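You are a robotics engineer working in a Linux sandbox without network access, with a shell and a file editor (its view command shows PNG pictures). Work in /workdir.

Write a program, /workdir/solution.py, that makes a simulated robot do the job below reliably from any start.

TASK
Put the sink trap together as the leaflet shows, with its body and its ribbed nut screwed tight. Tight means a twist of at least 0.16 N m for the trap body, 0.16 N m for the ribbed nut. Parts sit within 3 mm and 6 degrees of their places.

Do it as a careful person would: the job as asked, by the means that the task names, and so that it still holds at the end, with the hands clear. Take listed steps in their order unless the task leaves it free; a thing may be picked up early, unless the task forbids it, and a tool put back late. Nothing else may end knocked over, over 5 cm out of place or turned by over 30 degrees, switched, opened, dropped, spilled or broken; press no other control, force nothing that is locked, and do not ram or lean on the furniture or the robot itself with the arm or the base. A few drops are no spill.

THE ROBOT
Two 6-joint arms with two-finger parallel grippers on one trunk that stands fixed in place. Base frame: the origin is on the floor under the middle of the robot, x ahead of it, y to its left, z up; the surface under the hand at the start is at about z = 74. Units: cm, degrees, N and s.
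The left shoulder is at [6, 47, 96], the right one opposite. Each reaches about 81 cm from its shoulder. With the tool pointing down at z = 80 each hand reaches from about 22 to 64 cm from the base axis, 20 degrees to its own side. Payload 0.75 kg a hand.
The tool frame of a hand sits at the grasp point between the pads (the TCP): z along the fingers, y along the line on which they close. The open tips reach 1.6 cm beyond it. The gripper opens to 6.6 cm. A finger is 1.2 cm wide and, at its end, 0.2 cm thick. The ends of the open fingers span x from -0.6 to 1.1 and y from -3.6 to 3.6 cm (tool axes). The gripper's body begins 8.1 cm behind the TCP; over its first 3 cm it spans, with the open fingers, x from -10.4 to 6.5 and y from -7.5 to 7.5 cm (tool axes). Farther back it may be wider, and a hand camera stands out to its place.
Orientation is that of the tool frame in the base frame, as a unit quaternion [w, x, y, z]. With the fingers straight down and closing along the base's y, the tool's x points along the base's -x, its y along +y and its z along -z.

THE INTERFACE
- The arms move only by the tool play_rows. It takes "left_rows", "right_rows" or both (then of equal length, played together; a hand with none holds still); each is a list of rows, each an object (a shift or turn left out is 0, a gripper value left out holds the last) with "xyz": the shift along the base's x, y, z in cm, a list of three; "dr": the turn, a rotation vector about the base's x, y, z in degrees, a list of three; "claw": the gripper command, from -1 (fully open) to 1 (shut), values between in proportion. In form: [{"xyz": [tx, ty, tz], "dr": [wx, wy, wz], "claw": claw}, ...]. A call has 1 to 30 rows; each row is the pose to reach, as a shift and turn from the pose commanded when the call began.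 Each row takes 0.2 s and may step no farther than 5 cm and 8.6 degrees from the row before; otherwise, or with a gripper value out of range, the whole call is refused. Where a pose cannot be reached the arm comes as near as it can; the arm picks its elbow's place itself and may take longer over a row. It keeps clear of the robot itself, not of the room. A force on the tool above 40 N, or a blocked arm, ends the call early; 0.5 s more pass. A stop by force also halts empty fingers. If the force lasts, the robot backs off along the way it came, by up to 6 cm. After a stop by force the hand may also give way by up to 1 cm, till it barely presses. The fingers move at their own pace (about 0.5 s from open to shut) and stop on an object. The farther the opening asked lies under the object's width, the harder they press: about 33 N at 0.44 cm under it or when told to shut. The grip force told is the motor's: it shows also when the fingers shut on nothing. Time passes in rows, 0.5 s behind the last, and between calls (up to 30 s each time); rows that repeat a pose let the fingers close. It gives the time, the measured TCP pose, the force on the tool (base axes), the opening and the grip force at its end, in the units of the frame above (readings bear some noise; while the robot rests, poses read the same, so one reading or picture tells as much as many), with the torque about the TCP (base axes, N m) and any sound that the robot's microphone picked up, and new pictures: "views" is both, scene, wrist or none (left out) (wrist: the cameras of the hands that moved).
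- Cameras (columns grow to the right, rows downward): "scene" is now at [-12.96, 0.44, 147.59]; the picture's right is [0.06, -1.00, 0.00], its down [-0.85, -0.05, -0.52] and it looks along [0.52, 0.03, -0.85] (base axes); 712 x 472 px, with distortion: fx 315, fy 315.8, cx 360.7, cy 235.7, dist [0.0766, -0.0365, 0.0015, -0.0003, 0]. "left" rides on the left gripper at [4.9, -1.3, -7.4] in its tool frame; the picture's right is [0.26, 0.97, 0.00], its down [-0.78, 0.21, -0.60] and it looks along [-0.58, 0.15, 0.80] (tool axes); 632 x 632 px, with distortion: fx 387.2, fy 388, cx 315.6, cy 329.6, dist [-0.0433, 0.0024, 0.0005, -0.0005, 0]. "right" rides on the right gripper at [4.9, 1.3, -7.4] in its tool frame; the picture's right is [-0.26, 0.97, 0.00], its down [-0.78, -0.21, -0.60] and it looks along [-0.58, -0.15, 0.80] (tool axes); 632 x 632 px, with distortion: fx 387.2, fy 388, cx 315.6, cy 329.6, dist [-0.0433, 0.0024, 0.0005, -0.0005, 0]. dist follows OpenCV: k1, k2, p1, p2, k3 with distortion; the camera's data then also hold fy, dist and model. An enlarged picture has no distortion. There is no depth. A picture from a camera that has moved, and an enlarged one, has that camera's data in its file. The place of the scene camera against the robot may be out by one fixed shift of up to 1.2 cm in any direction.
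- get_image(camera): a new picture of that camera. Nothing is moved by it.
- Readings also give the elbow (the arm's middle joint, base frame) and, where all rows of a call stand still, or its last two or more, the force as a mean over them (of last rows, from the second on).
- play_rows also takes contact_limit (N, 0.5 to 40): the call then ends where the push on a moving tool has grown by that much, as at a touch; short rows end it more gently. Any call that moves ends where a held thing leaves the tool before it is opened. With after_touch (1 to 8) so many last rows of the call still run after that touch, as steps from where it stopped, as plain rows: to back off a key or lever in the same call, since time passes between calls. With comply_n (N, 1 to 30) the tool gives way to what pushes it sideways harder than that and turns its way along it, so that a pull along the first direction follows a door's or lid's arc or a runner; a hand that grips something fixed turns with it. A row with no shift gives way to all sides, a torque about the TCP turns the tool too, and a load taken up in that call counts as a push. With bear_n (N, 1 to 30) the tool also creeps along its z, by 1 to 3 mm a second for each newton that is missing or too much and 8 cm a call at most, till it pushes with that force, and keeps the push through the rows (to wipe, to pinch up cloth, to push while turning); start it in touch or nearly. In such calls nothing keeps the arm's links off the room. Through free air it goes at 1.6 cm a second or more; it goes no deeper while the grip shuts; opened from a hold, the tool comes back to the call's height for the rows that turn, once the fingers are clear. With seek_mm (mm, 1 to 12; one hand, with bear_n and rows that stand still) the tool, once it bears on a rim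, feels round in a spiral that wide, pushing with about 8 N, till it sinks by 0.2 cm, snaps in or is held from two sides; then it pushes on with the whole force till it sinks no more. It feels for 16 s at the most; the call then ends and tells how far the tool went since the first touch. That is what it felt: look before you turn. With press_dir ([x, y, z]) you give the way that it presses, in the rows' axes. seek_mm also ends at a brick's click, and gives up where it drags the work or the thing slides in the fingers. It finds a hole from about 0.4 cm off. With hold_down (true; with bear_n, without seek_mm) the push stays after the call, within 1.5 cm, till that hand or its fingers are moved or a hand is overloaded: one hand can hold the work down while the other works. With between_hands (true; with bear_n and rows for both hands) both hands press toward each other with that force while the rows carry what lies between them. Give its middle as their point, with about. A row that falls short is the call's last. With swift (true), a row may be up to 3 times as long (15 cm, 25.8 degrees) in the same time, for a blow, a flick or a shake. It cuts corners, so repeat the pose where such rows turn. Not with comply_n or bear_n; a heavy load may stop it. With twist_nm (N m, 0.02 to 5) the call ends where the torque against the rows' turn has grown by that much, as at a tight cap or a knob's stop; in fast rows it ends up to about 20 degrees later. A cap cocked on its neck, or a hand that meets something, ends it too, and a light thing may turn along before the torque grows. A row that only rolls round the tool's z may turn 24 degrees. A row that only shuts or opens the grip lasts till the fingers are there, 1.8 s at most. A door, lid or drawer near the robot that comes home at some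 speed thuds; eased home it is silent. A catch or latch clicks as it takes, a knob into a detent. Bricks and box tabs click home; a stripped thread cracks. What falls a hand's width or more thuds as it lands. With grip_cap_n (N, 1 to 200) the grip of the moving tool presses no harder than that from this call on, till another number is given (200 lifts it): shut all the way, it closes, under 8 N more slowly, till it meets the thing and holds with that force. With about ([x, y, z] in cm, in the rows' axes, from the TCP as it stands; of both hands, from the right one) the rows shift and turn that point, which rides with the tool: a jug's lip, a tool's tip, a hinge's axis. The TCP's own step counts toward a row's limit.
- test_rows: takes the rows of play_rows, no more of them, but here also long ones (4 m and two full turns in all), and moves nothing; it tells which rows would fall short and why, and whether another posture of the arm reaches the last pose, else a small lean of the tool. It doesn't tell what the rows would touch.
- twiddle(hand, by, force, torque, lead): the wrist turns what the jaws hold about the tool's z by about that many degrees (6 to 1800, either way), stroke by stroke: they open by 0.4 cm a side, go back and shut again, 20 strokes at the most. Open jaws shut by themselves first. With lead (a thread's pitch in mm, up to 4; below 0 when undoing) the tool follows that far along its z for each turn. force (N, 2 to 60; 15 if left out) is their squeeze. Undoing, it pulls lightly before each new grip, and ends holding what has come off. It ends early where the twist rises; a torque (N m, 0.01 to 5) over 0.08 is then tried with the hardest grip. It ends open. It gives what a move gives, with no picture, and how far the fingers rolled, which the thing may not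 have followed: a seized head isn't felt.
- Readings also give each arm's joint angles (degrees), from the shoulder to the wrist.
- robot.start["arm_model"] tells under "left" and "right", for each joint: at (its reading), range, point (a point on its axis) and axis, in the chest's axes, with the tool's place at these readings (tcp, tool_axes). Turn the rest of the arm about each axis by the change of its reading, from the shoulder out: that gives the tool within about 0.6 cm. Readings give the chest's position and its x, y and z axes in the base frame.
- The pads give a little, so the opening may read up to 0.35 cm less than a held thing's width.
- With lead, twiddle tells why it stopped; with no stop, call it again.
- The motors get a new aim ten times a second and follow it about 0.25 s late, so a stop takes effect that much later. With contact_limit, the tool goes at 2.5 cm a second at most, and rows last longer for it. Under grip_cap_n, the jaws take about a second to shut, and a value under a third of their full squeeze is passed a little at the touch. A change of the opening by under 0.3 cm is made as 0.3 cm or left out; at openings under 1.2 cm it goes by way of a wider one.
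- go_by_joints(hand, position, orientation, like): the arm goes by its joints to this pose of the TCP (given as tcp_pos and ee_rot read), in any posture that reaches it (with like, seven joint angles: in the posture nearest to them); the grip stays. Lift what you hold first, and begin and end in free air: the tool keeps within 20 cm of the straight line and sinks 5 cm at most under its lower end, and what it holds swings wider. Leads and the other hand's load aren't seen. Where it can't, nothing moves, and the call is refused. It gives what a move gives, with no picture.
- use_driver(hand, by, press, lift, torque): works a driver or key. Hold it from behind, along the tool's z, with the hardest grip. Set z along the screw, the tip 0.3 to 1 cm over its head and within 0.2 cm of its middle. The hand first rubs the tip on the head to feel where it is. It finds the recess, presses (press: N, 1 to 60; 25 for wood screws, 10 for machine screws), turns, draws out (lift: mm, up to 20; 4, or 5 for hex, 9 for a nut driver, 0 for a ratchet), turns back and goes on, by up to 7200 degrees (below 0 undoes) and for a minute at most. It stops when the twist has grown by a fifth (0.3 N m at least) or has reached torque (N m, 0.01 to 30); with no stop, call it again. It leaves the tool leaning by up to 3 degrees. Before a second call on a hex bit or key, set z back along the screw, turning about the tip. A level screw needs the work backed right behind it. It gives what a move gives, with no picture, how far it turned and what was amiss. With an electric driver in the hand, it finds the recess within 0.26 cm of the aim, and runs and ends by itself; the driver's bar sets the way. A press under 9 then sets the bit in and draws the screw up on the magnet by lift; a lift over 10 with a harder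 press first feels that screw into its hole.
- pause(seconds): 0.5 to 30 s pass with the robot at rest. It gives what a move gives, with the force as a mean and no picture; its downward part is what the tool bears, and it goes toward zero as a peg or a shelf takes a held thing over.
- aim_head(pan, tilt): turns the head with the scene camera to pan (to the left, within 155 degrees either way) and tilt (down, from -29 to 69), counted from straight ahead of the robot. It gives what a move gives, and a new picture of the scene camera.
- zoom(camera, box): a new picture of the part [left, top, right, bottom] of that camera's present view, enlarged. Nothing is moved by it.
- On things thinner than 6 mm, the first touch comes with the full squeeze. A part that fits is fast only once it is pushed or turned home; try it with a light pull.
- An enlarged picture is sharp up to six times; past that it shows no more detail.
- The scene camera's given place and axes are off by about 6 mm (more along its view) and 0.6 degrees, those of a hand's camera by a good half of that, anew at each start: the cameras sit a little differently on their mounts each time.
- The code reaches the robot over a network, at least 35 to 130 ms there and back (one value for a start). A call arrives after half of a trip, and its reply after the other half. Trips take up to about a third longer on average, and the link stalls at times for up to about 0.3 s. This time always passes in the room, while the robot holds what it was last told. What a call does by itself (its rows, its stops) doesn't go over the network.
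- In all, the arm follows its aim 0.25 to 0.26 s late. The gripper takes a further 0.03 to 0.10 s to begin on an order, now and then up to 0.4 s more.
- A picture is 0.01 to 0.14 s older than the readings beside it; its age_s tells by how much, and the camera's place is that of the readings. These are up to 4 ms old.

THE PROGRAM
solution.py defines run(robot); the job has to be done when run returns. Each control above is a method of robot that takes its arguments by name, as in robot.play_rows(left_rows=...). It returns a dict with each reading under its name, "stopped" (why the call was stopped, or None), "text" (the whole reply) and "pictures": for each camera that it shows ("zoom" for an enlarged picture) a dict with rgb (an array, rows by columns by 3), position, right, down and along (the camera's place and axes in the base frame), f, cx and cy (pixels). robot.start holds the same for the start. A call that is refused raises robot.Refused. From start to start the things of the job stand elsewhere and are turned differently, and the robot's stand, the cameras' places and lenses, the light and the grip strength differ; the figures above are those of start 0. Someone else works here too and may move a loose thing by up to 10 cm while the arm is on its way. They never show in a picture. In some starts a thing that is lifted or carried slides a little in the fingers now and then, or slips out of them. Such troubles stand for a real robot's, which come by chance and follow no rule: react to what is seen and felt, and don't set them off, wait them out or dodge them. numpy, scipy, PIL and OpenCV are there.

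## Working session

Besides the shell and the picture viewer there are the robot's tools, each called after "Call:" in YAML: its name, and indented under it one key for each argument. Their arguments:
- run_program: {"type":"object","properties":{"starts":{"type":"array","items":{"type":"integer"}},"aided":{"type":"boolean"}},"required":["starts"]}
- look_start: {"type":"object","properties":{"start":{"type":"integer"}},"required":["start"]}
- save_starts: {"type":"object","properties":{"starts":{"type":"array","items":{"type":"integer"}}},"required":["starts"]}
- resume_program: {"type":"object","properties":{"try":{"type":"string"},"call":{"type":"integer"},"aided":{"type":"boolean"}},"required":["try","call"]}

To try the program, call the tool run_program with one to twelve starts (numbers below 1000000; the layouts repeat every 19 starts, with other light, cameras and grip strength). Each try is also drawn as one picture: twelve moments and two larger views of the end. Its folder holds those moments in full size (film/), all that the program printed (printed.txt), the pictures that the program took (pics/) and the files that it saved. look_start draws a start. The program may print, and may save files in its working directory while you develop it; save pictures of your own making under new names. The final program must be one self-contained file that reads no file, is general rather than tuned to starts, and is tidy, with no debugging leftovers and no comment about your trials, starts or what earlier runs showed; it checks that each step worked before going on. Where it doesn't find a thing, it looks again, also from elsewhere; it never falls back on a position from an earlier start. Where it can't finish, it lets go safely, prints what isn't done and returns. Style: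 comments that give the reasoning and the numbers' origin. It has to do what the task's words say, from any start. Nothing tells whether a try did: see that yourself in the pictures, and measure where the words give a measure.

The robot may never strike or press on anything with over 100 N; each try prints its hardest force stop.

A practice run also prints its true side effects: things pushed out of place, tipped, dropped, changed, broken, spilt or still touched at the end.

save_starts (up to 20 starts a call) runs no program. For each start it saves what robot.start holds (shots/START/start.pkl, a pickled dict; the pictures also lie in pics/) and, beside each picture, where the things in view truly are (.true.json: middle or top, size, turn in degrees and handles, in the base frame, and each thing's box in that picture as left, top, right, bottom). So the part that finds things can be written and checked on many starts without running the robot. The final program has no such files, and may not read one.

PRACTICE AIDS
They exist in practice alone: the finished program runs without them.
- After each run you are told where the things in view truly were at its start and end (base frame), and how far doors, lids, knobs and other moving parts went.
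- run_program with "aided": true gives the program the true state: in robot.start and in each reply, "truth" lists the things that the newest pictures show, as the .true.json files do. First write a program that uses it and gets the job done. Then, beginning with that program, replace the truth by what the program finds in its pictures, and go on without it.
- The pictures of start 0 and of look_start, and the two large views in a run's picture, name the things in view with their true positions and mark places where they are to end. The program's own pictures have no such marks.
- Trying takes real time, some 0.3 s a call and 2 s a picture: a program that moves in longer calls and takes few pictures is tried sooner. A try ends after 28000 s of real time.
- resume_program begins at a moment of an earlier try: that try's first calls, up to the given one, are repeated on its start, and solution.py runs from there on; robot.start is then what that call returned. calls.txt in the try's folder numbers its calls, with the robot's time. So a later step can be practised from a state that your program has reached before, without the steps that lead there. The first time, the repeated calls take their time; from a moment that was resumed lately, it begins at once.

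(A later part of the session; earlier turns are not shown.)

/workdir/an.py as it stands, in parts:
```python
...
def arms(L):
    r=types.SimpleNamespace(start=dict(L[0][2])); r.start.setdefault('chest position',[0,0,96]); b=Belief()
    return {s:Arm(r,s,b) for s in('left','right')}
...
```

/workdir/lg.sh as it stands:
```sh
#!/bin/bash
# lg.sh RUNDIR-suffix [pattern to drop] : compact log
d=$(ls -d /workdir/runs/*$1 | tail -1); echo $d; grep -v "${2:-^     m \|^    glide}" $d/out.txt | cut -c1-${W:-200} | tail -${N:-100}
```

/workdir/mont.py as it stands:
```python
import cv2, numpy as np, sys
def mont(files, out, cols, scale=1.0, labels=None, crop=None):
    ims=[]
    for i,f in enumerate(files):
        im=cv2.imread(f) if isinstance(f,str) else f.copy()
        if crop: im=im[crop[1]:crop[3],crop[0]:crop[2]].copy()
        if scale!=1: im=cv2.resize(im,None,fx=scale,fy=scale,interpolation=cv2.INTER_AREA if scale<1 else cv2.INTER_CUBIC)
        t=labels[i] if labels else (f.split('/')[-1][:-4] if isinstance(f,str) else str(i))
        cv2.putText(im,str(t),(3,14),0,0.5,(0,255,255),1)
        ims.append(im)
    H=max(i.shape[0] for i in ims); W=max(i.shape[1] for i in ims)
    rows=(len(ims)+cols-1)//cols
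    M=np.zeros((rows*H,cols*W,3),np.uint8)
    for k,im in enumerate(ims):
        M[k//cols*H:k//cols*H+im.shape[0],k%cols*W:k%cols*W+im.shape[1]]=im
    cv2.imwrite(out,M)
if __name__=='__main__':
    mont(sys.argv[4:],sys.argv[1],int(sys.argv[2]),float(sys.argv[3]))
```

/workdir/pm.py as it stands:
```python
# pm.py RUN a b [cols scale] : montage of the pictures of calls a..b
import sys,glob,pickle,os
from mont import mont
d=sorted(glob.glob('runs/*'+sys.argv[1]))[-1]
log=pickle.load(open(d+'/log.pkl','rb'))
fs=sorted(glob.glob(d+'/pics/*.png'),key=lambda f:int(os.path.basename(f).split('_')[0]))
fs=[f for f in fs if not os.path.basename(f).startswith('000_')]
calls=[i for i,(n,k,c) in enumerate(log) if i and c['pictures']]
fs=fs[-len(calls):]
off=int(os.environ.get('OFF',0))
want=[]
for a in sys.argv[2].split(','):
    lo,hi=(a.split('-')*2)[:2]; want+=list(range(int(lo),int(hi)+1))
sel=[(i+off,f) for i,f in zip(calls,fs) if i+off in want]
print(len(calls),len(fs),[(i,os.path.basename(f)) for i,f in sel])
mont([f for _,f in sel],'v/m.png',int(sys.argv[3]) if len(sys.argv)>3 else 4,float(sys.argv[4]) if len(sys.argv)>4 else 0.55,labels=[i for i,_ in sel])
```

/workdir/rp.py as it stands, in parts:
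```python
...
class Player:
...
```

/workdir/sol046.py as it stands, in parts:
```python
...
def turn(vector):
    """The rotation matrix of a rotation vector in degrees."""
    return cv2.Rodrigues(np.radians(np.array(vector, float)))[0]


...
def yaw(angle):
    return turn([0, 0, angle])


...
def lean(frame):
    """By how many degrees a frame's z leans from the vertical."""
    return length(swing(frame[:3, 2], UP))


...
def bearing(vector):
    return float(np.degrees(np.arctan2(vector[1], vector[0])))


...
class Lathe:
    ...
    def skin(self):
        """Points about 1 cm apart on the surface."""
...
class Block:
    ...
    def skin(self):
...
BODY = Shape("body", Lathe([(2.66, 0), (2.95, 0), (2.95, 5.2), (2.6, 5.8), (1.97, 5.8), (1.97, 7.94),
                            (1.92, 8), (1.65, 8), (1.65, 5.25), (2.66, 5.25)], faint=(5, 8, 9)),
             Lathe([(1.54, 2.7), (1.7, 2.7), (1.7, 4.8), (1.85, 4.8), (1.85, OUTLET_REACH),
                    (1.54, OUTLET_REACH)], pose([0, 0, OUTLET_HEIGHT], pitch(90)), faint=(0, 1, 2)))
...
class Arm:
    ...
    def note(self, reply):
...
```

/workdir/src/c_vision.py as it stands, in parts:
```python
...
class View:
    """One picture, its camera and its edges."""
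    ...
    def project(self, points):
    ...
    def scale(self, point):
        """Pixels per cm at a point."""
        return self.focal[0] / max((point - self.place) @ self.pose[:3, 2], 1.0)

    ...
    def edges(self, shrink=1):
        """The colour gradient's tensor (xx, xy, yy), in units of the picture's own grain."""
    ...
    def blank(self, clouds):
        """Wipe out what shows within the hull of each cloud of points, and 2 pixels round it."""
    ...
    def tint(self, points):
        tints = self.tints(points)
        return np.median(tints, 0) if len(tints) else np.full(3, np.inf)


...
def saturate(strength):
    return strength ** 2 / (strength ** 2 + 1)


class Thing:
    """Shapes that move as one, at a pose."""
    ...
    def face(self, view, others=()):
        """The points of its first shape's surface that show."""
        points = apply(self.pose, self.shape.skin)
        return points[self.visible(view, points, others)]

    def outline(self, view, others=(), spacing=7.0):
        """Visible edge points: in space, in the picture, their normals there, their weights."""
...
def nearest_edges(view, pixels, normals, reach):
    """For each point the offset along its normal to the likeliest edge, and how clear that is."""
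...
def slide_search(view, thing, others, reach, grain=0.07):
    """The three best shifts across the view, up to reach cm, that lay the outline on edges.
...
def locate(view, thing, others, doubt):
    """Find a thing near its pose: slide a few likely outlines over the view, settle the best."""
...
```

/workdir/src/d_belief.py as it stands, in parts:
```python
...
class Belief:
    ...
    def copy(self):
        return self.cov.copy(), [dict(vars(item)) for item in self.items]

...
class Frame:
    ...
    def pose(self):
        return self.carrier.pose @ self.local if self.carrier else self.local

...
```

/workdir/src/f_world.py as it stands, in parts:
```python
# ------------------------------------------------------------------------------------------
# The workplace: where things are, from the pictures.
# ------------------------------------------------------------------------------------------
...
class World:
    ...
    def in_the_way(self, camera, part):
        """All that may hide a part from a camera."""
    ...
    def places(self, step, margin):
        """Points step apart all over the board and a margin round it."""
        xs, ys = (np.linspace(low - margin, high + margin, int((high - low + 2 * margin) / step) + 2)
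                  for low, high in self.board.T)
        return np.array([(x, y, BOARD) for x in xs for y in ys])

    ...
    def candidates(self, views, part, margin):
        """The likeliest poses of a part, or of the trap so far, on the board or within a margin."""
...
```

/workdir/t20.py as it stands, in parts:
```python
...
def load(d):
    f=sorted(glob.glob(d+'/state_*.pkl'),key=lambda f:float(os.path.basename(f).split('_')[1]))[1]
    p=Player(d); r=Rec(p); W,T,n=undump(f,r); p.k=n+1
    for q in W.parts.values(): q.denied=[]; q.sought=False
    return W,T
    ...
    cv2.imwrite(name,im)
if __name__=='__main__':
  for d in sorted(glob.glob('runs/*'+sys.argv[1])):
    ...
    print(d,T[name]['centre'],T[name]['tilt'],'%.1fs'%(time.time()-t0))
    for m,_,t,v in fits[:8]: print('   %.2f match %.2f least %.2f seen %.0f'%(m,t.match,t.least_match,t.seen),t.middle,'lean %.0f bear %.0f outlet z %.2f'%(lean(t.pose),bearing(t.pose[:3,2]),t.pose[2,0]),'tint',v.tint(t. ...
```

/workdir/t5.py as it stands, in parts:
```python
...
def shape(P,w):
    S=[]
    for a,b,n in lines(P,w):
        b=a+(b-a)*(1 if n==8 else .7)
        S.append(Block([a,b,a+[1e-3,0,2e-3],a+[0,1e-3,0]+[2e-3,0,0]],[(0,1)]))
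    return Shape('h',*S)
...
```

View /workdir/v/m.png

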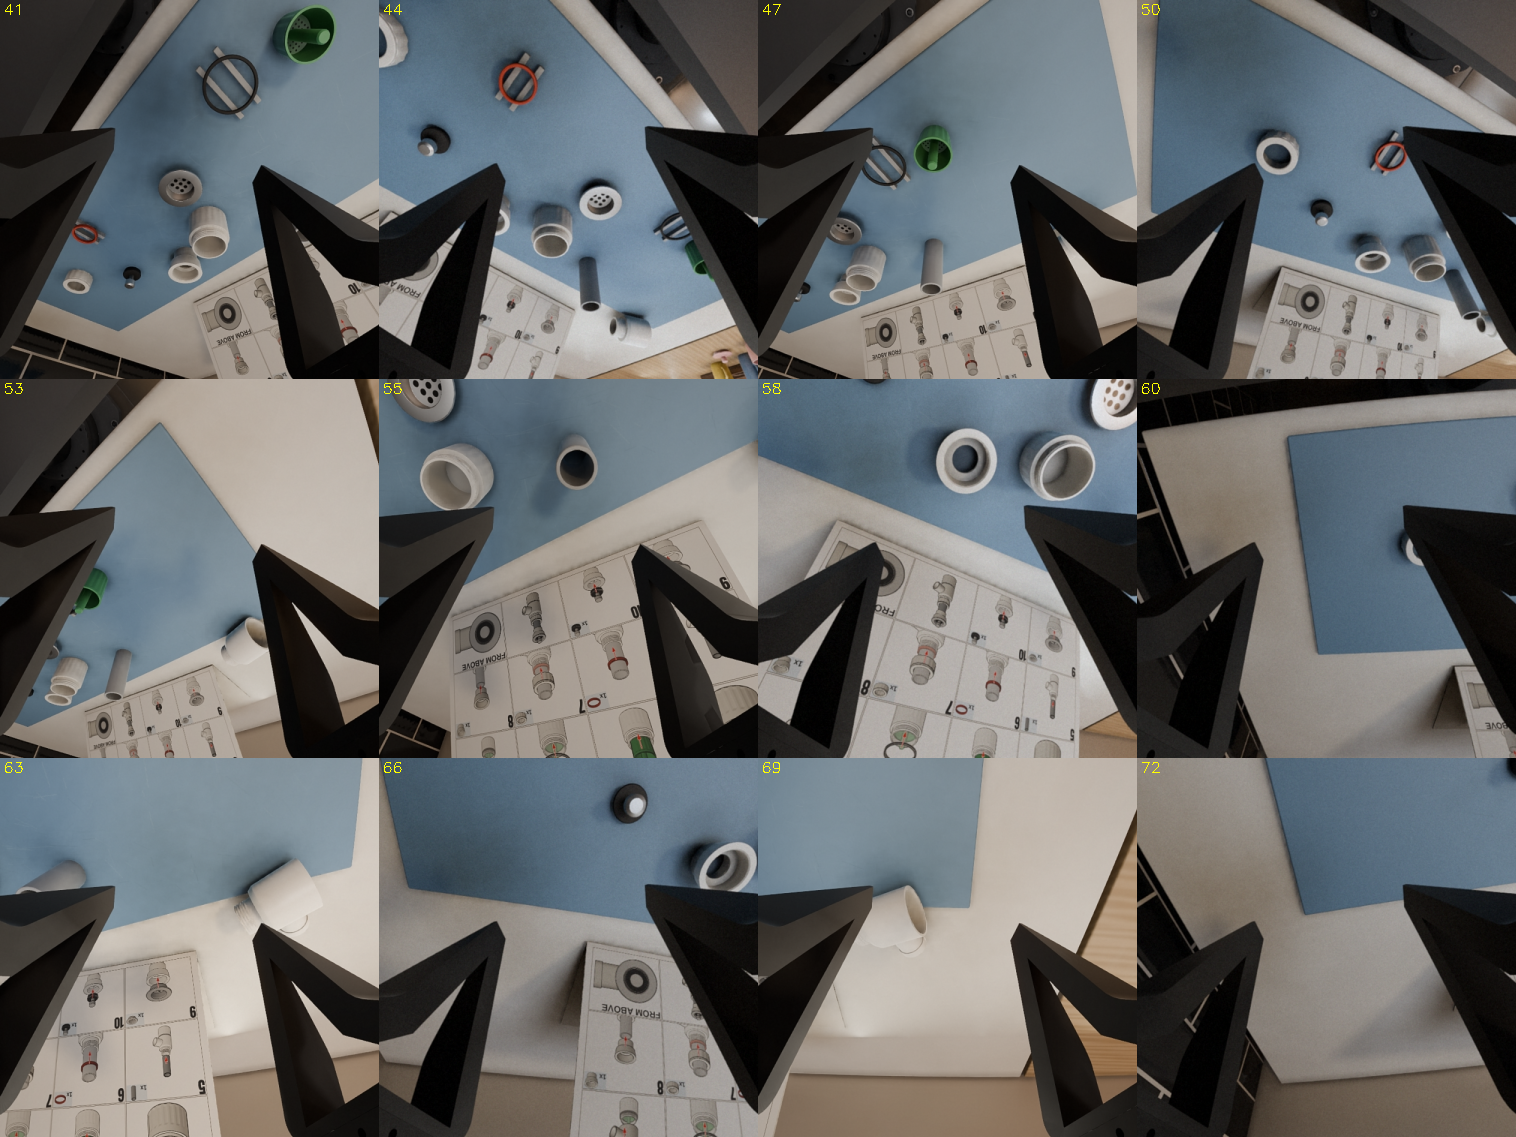

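```bash
cd /workdir; cat >> t20.py <<'E'
def view_at(W,d,call):
    p=Player(d); n,k,c=p.log[call]
    for a in W.arms: a.note(c)
    name,pic=list(c['pictures'].items())[0]
    view=View(dict(pic,rgb=cv2.imread(p.files[call])[:,:,::-1].copy()))
    view.camera={'left':W.arms[0].camera,'right':W.arms[1].camera,'scene':W.scene}[k['camera']]; view.pose=view.camera.pose
    return view
def panel(view,t,size=400,half=None):
    _,px,n,w=t.outline(view,(),4); m=nearest_edges(view,px,n,0.02*view.scale(t.middle)+.7)[1]
    half=half or int(view.scale(t.middle)*t.shape.size*1.3)
    u,v=view.project(t.middle)[0].astype(int); k=size/2/half
    M=np.array([[k,0,size/2-k*u],[0,k,size/2-k*v]])
    im=cv2.warpAffine(cv2.cvtColor(view.rgb,cv2.COLOR_RGB2BGR),M,(size,size),flags=cv2.INTER_CUBIC); raw=im.copy()
    for p,q in zip(px,m): cv2.circle(im,tuple((M@[*p,1]).astype(int)),1,(0,int(255*q),int(255*(1-q))),-1)
    e=view.edges(1); s=cv2.warpAffine((saturate(np.sqrt(e[...,0]+e[...,2]))*255).astype(np.uint8),M,(size,size))
    return np.hstack([raw,im,cv2.cvtColor(s,cv2.COLOR_GRAY2BGR)])
E
python3 - <<'E'
s=open('/workdir/t20.py').read()
i=s.index("if __name__"); j=s.index("def view_at")
open('/workdir/t20.py','w').write(s[:i]+s[j:]+s[i:j])
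E
cat > t21.py <<'E'
from t20 import *
d='runs/049_start68'; W,T=load(d); part=W.parts[BODY]; ims=[]
for call in (63,69,39):
    view=view_at(W,d,call)
    A=yaw(23)@turn([93,0,0])@yaw(-20); at=pose(np.array([55.7,30,77.2])-A@[1.43,0,4],A)
    t=Thing(part.members,at); others=W.in_the_way(view.camera,part)
    print([round(m,2) for m,_ in slide_search(view,t,(),2,grain=.17)],[round(m,2) for m,_ in slide_search(view,t,(),2)])
    locate(view,t,others,np.diag(np.square([.5,.5,.2,4,4,4])))
    print(call,'match %.2f seen %.0f'%(t.match,t.seen),t.middle,'lean %.0f bear %.0f outlet z %.2f'%(lean(t.pose),bearing(t.pose[:3,2]),t.pose[2,0]),'tint',view.tint(t.face(view))-view.tint(W.places(2,-1)),'median',[np.sqrt(np.median(e[...,0]+e[...,2])).round(2) for e in (view.edges(1),view.edges(2))])
    ims.append(panel(view,t))
    view.blank([skin([m],o.pose) for o in others for m in o.members]); t0=time.time()
    for m,_,t,v in sorted(W.candidates([view],part,12),key=lambda f:-f[0])[:4]: print('   %.2f match %.2f least %.2f seen %.0f'%(m,t.match,t.least_match,t.seen),t.middle,'lean %.0f bear %.0f outlet z %.2f'%(lean(t.pose),bearing(t.pose[:3,2]),t.pose[2,0]))
    print(time.time()-t0)
cv2.imwrite('v/m.png',np.vstack(ims))
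E
OMP_NUM_THREADS=1 python3 t21.py
```

```text
Traceback (most recent call last):
  File "/workdir/t21.py", line 4, in <module>
    view=view_at(W,d,call)
  File "/workdir/t20.py", line 18, in view_at
    for a in W.arms: a.note(c)
                     ~~~~~~^^^
  File "<string>", line 703, in note
  File "<string>", line 702, in reading
KeyError: 'left_ee_rot'
```

View /workdir/v/m.png

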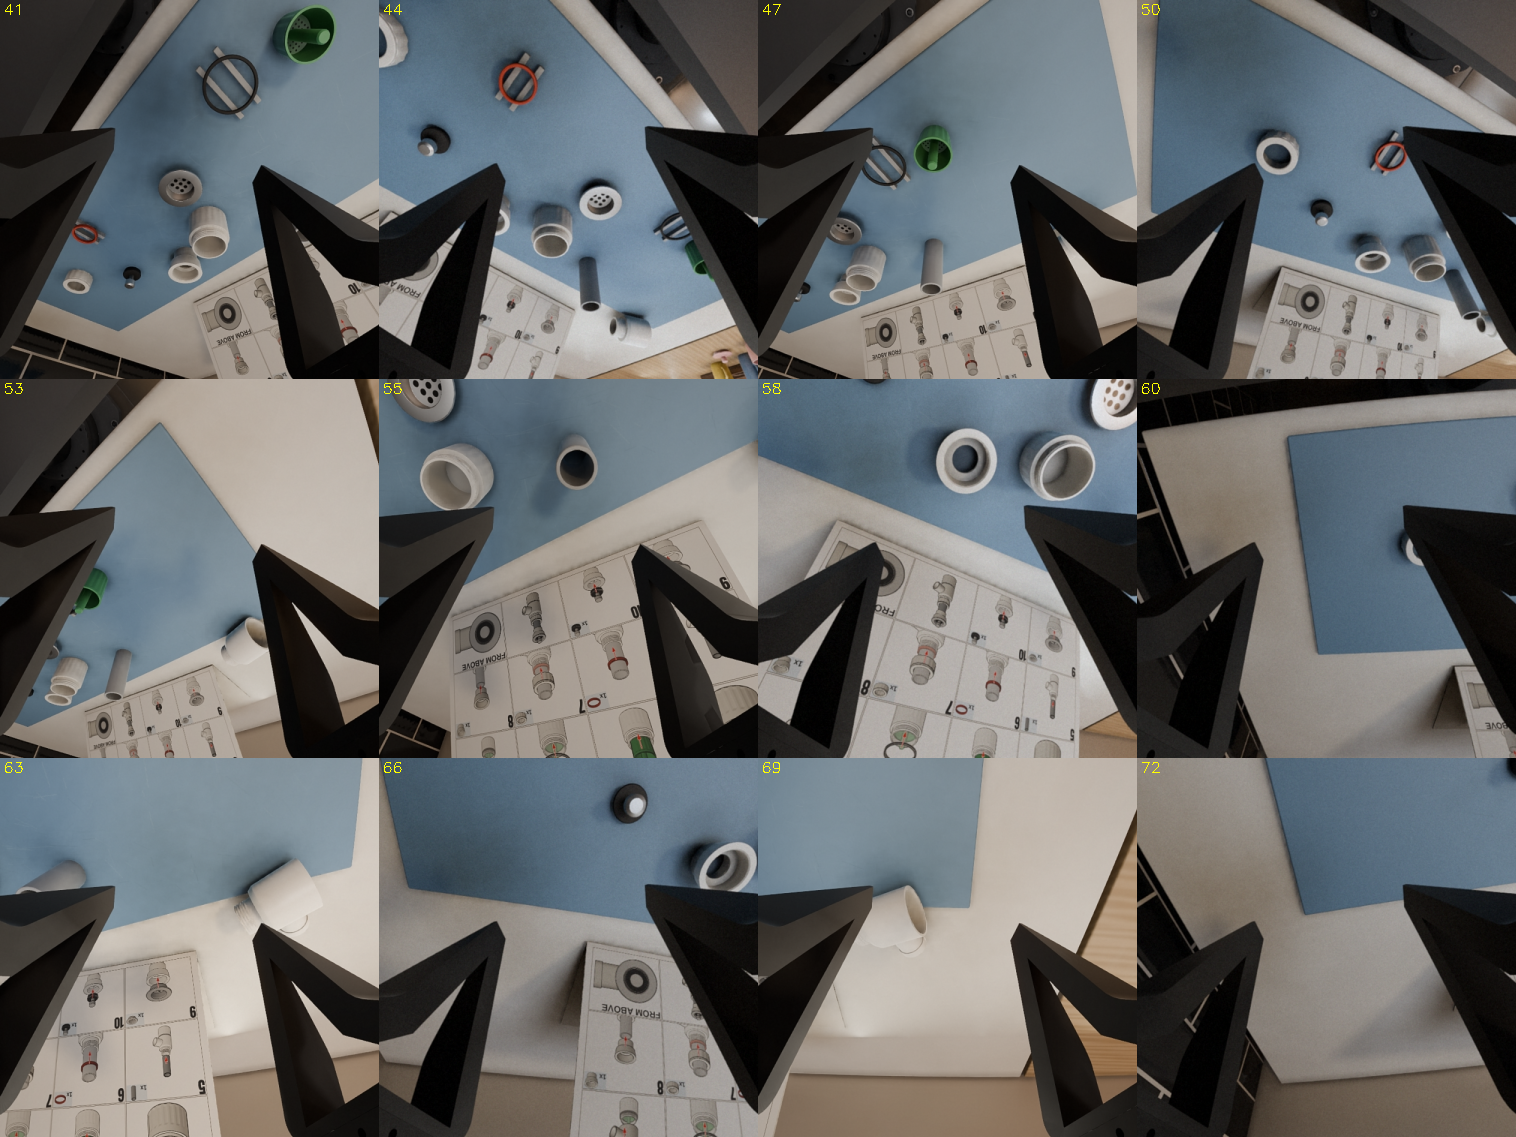

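```bash
cd /workdir; sed -i "s/    for a in W.arms: a.note(c)/    for a in W.arms: a.note([r for _,_,r in p.log[:call+1] if 'left_ee_rot' in r][-1])/" t20.py; OMP_NUM_THREADS=1 python3 t21.py
```

```text
[0.33, 0.25, 0.12] [0.41, 0.35, 0.3]
63 match 0.54 seen 46 [53.95 29.88 77.68] lean 93 bear -68 outlet z -0.33 tint [ 0.34  0.27 -0.01] median [np.float32(0.21), np.float32(0.29)]
   0.22 match 0.41 least 0.14 seen 65 [61.44  3.72 76.93] lean 78 bear -115 outlet z -0.18
   0.21 match 0.23 least 0.21 seen 68 [61.57  4.44 76.94] lean 91 bear -103 outlet z -0.23
   0.20 match 0.25 least 0.19 seen 66 [61.67 10.54 76.94] lean 87 bear -98 outlet z -0.19
   0.20 match 0.26 least 0.17 seen 79 [55.77 32.76 78.08] lean 91 bear 111 outlet z -0.32
21.041857957839966
[0.4, 0.17, 0.15] [0.41, 0.2, 0.17]
69 match 0.55 seen 55 [54.   29.97 77.66] lean 93 bear -68 outlet z -0.33 tint [ 0.19  0.29 -0.01] median [np.float32(0.18), np.float32(0.19)]
   0.39 match 0.45 least 0.37 seen 67 [54.01 29.97 77.63] lean 93 bear -68 outlet z -0.33
   0.37 match 0.43 least 0.36 seen 66 [53.99 29.95 77.67] lean 93 bear -68 outlet z -0.40
   0.37 match 0.42 least 0.35 seen 66 [54.   29.94 77.63] lean 93 bear -68 outlet z -0.41
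   0.18 match 0.29 least 0.19 seen 81 [53.99 29.96 77.67] lean 93 bear -68 outlet z -0.08
17.705992698669434
[0.26, 0.24, 0.23] [0.4, 0.3, 0.3]
39 match 0.50 seen 46 [53.96 29.76 77.72] lean 93 bear -68 outlet z -0.40 tint [ 0.24  0.25 -0.01] median [np.float32(0.19), np.float32(0.19)]
   0.11 match 0.22 least 0.08 seen 61 [56.21 12.15 79.02] lean 7 bear -49 outlet z 0.04
   0.10 match 0.14 least 0.11 seen 85 [22.82 44.7  77.74] lean 86 bear 3 outlet z -0.38
   0.10 match 0.15 least 0.11 seen 65 [52.61 30.39 78.22] lean 20 bear 14 outlet z -0.34
   0.09 match 0.18 least 0.07 seen 81 [57.1  30.97 77.62] lean 85 bear 103 outlet z -0.34
6.172435283660889
```

View /workdir/v/m.png

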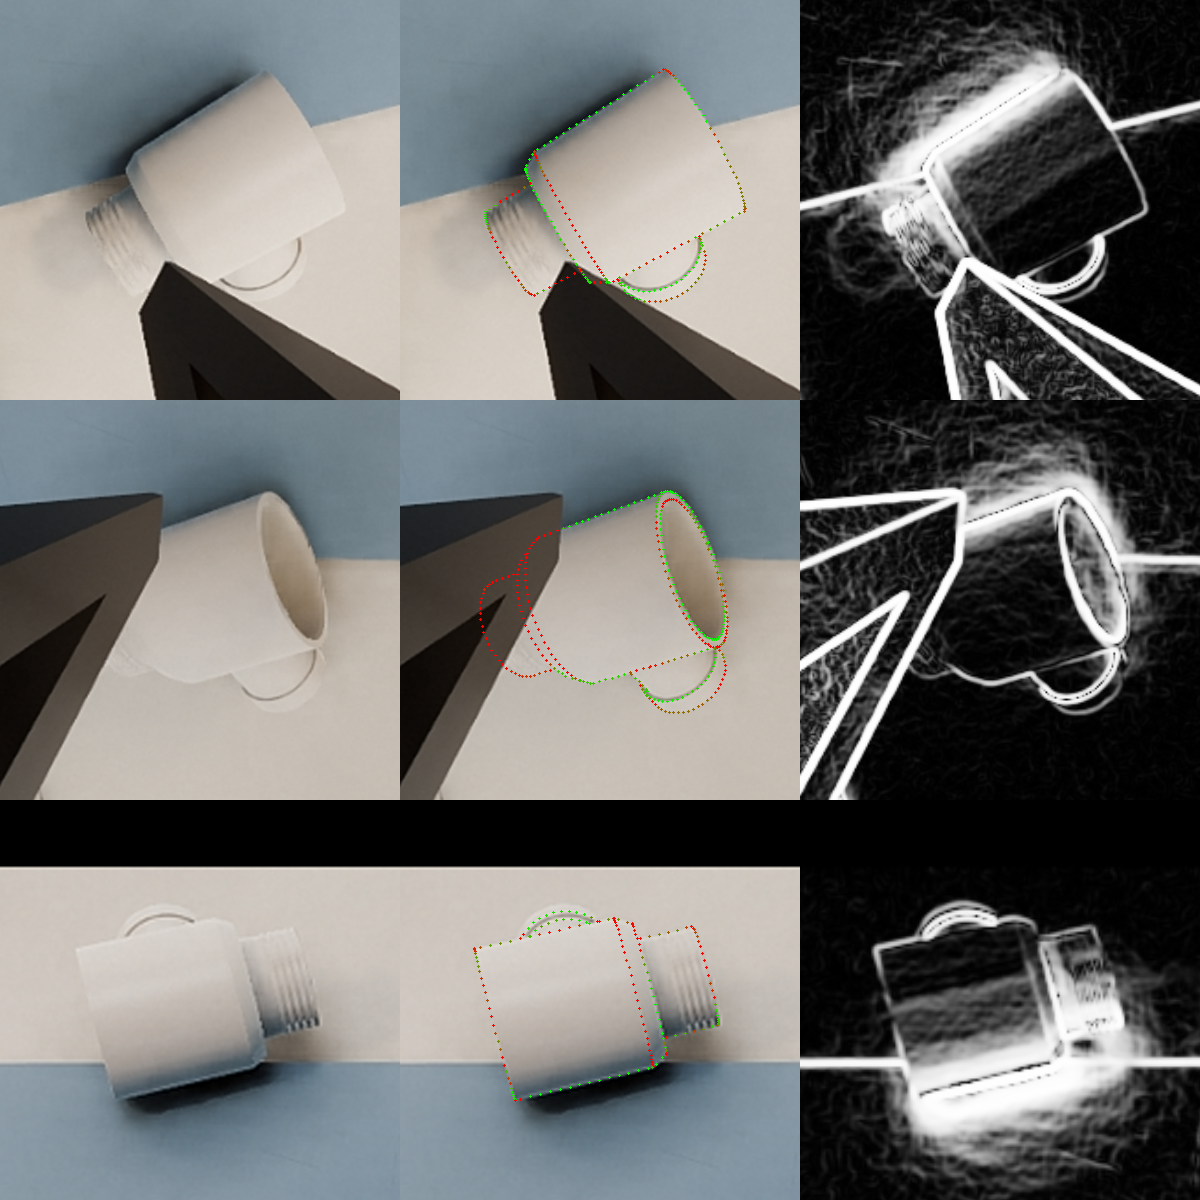

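```bash
cd /workdir; N=400 ./lg.sh 049_start64 | grep -v "search.*\*\*body" | sed -n 18,50p; N=400 ./lg.sh 049_start50 | tail -52 | head -40
```

```text
  pick seal left cost 0.4 slant 10 q [-56.  23. 122.   1.  25.  -2.] -> [-69.  37.  80.  -0.  52.   1.] [27.6  -1.28 81.07] seal[29.5, 16.5] t0 z75.6
  held 137 0.26 lean 0.6 seal[29.2, 16.5] t1 z77.4
   aim 141 [-0.12 -0.06  9.07] lean 0.4 seal[27.3, -1.8] t0 z83.9 bowl[27.4, -1.9] t0 z74.8
   aim 144 [0.04 0.09 8.06] lean 9.5 seal[27.6, -1.9] t10 z82.2 bowl[27.4, -1.9] t0 z74.8
   aim 152 [ 0.01 -0.09  5.55] lean 9.6 seal[27.4, -1.9] t10 z79.7 bowl[27.4, -1.9] t0 z74.8
  inspect 156 seal True True [-0.01 -0.02  4.2 ] lean 0.3 seal[27.4, -1.9] t0 z79.0 bowl[27.4, -1.9] t0 z74.8
  inspect 172 seal True True [-0.04 -0.06  4.21] lean 0.3 seal[27.4, -2.0] t0 z79.0 bowl[27.4, -1.9] t0 z74.8
== fit the body  t 301.8 n 173 (call 173)
  pick body left cost 12.3 slant -90 q [-17.  40.  84.  17.  60. 160.] -> [-36.  57.  51.  -8.  84.  57.] [46.47  7.09 77.75] body[51.2, 38.6] t90 z73.7
  held 195 3.9 lean 90.3 body[51.0, 38.7] t90 z75.5
== fit the body  t 370.0 n 210 (call 210)
  pick body left cost 4.6 slant 55 q [-27.  40.  93. -49.  43. -79.] -> [-48.  51.  60. -52.  90. 116.] [27.7  -1.34 80.24] body[44.9, 10.2] t90 z73.7
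  held 230 3.87 lean 90.0 body[44.8, 10.2] t90 z75.3
   aim 236 [0.1  0.27 8.82] lean 0.4 body[27.7, -3.2] t0 z83.6 bowl[27.4, -1.9] t0 z74.8
  TROUBLE 242 the body isn't seen over the bowl
== fit the body (again)  t 468.6 n 262 (call 262)
  inspect 276 seal True True [-0.04 -0.04  4.22] lean 0.4 seal[27.4, -2.0] t0 z79.0 bowl[27.4, -1.9] t0 z74.8
  pick body left cost 0.6 slant 25 q [ -28.   41.   77.   13.   84. -153.] -> [-67.  25.  94.   4.  37.  -9.] [27.56 -1.27 80.3 ] body[45.2, 30.2] t0 z74.8
  held 292 3.9 lean 0.1 body[45.2, 30.3] t0 z76.6
  !! 293 play_rows stopped in row 14 (left hand): the held thing left the tool; the commanded pose is now the measured one
  TROUBLE 294 the left arm was stopped (stopped in row 14 (left hand): the held thing left the tool; the commanded pose is now the measured one)
== fit the body (again)  t 547.6 n 300 (call 300)
  inspect 311 body False False [0.  0.  5.5] lean 0.0 body[42.7, 22.7] t25 z73.6 bowl[27.4, -1.9] t0 z74.8
  inspect 313 seal True True [-0.04 -0.05  4.21] lean 0.2 seal[27.4, -2.0] t0 z79.0 bowl[27.4, -1.9] t0 z74.8
  TROUBLE 349 the body isn't to be found
== fit the body (again)  t 970.9 n 352 (call 352)
  inspect 362 body False False [0.  0.  5.5] lean 0.0 body[42.7, 22.7] t25 z73.6 bowl[27.4, -1.9] t0 z74.8
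  inspect 364 seal True True [-0.04 -0.04  4.19] lean 0.1 seal[27.4, -2.0] t0 z79.0 bowl[27.4, -1.9] t0 z74.8
  TROUBLE 400 the body isn't to be found
== fit the body (again)  t 1368.8 n 403 (call 403)
  inspect 413 body False False [0.  0.  5.5] lean 0.0 body[42.7, 22.7] t25 z73.6 bowl[27.4, -1.9] t0 z74.8
  inspect 415 seal True True [-0.04 -0.05  4.21] lean 0.2 seal[27.4, -2.0] t0 z79.0 bowl[27.4, -1.9] t0 z74.8
  TROUBLE 451 the body isn't to be found
  inspect 215 body True True [0.01 0.04 5.57] lean 0.7 body[32.1, -2.3] t0 z80.3 bowl[31.3, -1.1] t0 z74.8
== screw the body tight  t 353.4 n 216 (call 216)
  inspect 231 body True True [-0.    0.01  5.51] lean 0.1 body[32.1, -2.3] t0 z80.3 bowl[31.3, -1.1] t0 z74.8
  stroke 246 1 0.00 -150:0.07/9 -150:0.01/23 -91:0.16/27 -31:0.07/28 29:0.03/26 89:0.10/20 149:0.08/19 149:-0.02/4 149:0.00/5
  inspect 249 body True True [ 0.02 -0.01  5.28] lean 0.5 body[32.7, -0.4] t0 z80.1 bowl[31.2, -0.5] t0 z74.8
  TROUBLE 259 the fingers didn't get the body
== screw the body tight (again)  t 459.8 n 266 (call 266)
  inspect 281 body True True [-0.04 -0.03  5.19] lean 0.7 body[32.8, -0.6] t0 z80.1 bowl[31.4, -0.6] t0 z74.8
  inspect 290 body True True [-0.    0.03  5.19] lean 0.1 body[32.8, -0.6] t0 z80.1 bowl[31.4, -0.6] t0 z74.8
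  stroke 305 1 0.00 150:0.03/6 150:-0.04/20 90:-0.00/21 30:-0.01/23 -30:0.04/23 -90:0.01/20 -150:-0.00/20 -150:-0.01/8 -150:-0.02/7
  inspect 308 body True True [-0.01  0.    4.99] lean 0.5 body[32.1, 0.8] t0 z79.8 bowl[31.3, -0.5] t0 z74.8
  stroke 325 1 0.00 150:-0.03/11 149:-0.07/21 90:-0.01/22 30:0.01/19 -30:0.04/28 -90:0.04/25 -150:-0.00/24 -150:0.02/8 -150:-0.03/8
  inspect 328 body True True [-0.02  0.02  4.73] lean 0.5 body[30.6, 0.9] t0 z79.6 bowl[31.3, -0.4] t0 z74.8
  stroke 350 1 0.34 149:0.01/7 149:-0.08/21 90:0.00/25 30:0.06/21 -30:0.00/22 -90:0.12/23 -149:0.24/19 -149:-0.07/3 -149:-0.02/25 -154:0.25/18 -159:0.37/21 -166:0.32/23 -166:-0.07/4 -165:-0.04/3
  inspect 353 body True True [-0.01 -0.01  4.55] lean 0.6 body[29.9, 0.2] t0 z79.4 bowl[31.3, 0.1] t0 z74.8
== fit the pipe  t 652.8 n 357 (call 357)
  pick pipe left cost 0.3 slant 25 q [-35.  43.  77.  -3.  35.   7.] -> [-60.  22.  92.  -4.  41.   9.] [31.39  0.86 85.15] pipe[54.4, 11.7] t0 z74.8
  held 379 3.08 lean 0.4 pipe[54.4, 11.8] t0 z76.5
   aim 383 [-0.08 -0.13  9.32] lean 0.2 pipe[31.2, 0.1] t0 z88.7 body[29.9, 0.2] t0 z79.4
   aim 389 [-0.   -0.02  8.19] lean 0.3 pipe[31.3, 0.1] t1 z87.5 body[29.9, 0.2] t0 z79.4
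  inspect 401 pipe True True [0.03 0.04 5.82] lean 0.3 pipe[31.3, 0.0] t0 z85.2 body[29.9, 0.2] t0 z79.4
== fit the washer  t 727.3 n 402 (call 402)
  pick washer right cost 0.4 slant 10 q [ 49.  31. 105.  -3.  35.   5.] -> [61. 32. 63. -1. 75.  6.] [31.39  0.91 94.4 ] wash[34.5, -13.5] t0 z75.6
  TROUBLE 415 the hand met something at the washer
== fit the washer (again)  t 756.1 n 420 (call 420)
  inspect 432 pipe True True [0.02 0.03 5.75] lean 0.3 pipe[31.3, 0.0] t0 z85.2 body[29.9, 0.2] t0 z79.4
  pick washer right cost 0.4 slant 10 q [ 49.  31. 105.  -3.  35.   5.] -> [61. 31. 64. -1. 75.  5.] [31.14  0.77 94.35] wash[34.5, -13.5] t0 z75.6
  TROUBLE 442 the hand met something at the washer
== fit the washer (again)  t 807.5 n 447 (call 447)
  inspect 459 pipe True True [0.02 0.03 5.77] lean 0.3 pipe[31.3, 0.0] t0 z85.2 body[29.9, 0.2] t0 z79.4
  pick washer right cost 0.3 slant 10 q [ 48.  31. 105.  -2.  34.   2.] -> [61. 31. 64. -1. 75.  4.] [31.11  0.75 94.34] wash[34.5, -13.5] t0 z75.6
  TROUBLE 469 the hand met something at the washer
== fit the washer (again)  t 858.3 n 474 (call 474)
  inspect 485 pipe True True [0.02 0.03 5.77] lean 0.2 pipe[31.3, 0.0] t0 z85.2 body[29.9, 0.2] t0 z79.4
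  pick washer right cost 0.4 slant 10 q [ 52.  31. 106.   1.  33.  -6.] -> [64. 31. 64.  1. 75. -3.] [31.11  0.72 94.34] wash[34.5, -13.5] t0 z75.6
  TROUBLE 494 the hand met something at the washer
== fit the washer (again)  t 907.3 n 499 (call 499)
  inspect 511 pipe True True [0.02 0.04 5.79] lean 0.1 pipe[31.3, 0.0] t0 z85.2 body[29.9, 0.2] t0 z79.4
  pick washer right cost 0.3 slant 10 q [ 48.  31. 106.  -1.  33.   1.] -> [61. 31. 64. -1. 75.  3.] [31.17  0.79 94.41] wash[34.5, -13.4] t0 z75.6
  TROUBLE 521 the hand met something at the washer
```

```bash
cd /workdir; python3 pm.py 049_start64 233-243,303-305 4 0.6; cp v/m.png v/m1.png; grep -n "glide\|^     m" runs/049_start64/out.txt | awk '$3>=231 && $3<=243' | cut -c1-220;  grep "glide\|^     m" runs/049_start50/out.txt | awk '($2>=250 && $2<=260)||($2>=405 && $2<=470)' | grep -v "scene\|pipe\|left" | cut -c1-260
```

```text
207 207 [(235, '270_zoom.png'), (236, '271_zoom.png'), (241, '276_zoom.png'), (242, '277_zoom.png'), (303, '342_zoom.png'), (304, '343_zoom.png'), (305, '344_zoom.png')]
235:     m 236 left body + 0.60/54 [-0.   -0.    0.03] rot 0.7 lean 1.0 [27.83 -1.28 83.56]
236:     m 236 right body - 0.19/72 [0. 0. 0.] rot 0.0 lean 1.0 [27.83 -1.28 83.56]
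237:     m 236 left bowl ? 0.00/0 [0. 0. 0.] rot 0.0 lean 0.4 [27.69 -1.34 74.74]
238:     m 236 right bowl + 0.41/38 [-0.14  0.01  0.01] rot 1.5 lean 0.8 [27.58 -1.34 74.75]
240:    glide 240 True -6,-5,-75(|2) -10,-3,-63(-7|3) 0,4,-23(-23|2) 6,4,-4(-19|3)
241:     m 242 left body + 0.60/54 [-0.01 -0.01 -0.  ] rot 0.1 lean 1.0 [27.42 -1.34 80.63]
242:     m 242 right body - 0.23/58 [0. 0. 0.] rot 0.0 lean 1.0 [27.42 -1.34 80.63]
243:     m 242 left bowl ? 0.00/0 [0. 0. 0.] rot 0.0 lean 0.8 [27.58 -1.34 74.75]
244:     m 242 right bowl - 0.37/36 [0. 0. 0.] rot 0.0 lean 0.8 [27.58 -1.34 74.75]
245:     m 242 left bowl ? 0.00/0 [0. 0. 0.] rot 0.0 lean 0.8 [27.58 -1.34 74.75]
246:     m 242 right bowl - 0.36/40 [0. 0. 0.] rot 0.0 lean 0.8 [27.58 -1.34 74.75]
    glide 258 True -7,-4,-185(|2) 1,1,-112(-15|4) -0,-1,-70(-12|4) -1,2,-45(-9|3) 1,3,-18(-11|4) -1,1,-11(-0|4) -4,2,-2(2|4)
     m 411 right washer + 0.95/24 [ 0.   -0.   -0.01] rot 0.2 lean 1.2 [ 34.49 -12.7   75.64]
     m 413 right washer + 0.87/19 [ 0.03  0.05 -0.01] rot 0.2 lean 1.0 [ 34.52 -12.65  75.63]
    glide 415 False -1,-8,-118(|2) 6,8,-79(-4|4) 6,5,-67(16|9)
     m 430 right washer + 0.58/25 [-0.03 -0.02 -0.01] rot 0.2 lean 1.2 [ 34.46 -12.73  75.63]
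     m 430 right bowl + 0.48/20 [-0.06  0.03  0.04] rot 0.1 lean 0.6 [31.22  0.89 74.82]
     m 432 right body + 0.60/51 [-0.09 -0.09 -0.04] rot 0.6 lean 0.5 [31.19  0.81 79.4 ]
     m 437 right washer + 0.92/24 [ 0.05 -0.03 -0.  ] rot 0.2 lean 1.1 [ 34.57 -12.78  75.57]
     m 439 right washer + 0.86/18 [-0.    0.01 -0.  ] rot 0.2 lean 1.0 [ 34.56 -12.77  75.57]
    glide 442 False 5,1,-116(|3) 2,-0,-80(-4|4) 3,-1,-67(15|8) 2,-0,-65(39|15)
     m 457 right washer + 0.64/25 [-0.01 -0.    0.  ] rot 0.2 lean 0.9 [ 34.5  -12.76  75.57]
     m 457 right bowl + 0.49/19 [-0.    0.02  0.01] rot 0.0 lean 0.5 [31.23  0.87 74.81]
     m 459 right body + 0.60/52 [-0.09 -0.11 -0.04] rot 0.7 lean 0.6 [31.19  0.78 79.38]
     m 465 right washer + 0.93/24 [ 0.04 -0.02 -0.  ] rot 0.1 lean 0.8 [ 34.54 -12.77  75.55]
     m 467 right washer + 0.86/19 [ 0.    0.01 -0.  ] rot 0.1 lean 0.7 [ 34.55 -12.76  75.55]
    glide 469 False 0,1,-127(|4) 2,1,-73(-3|3) 1,-0,-65(19|11)
```

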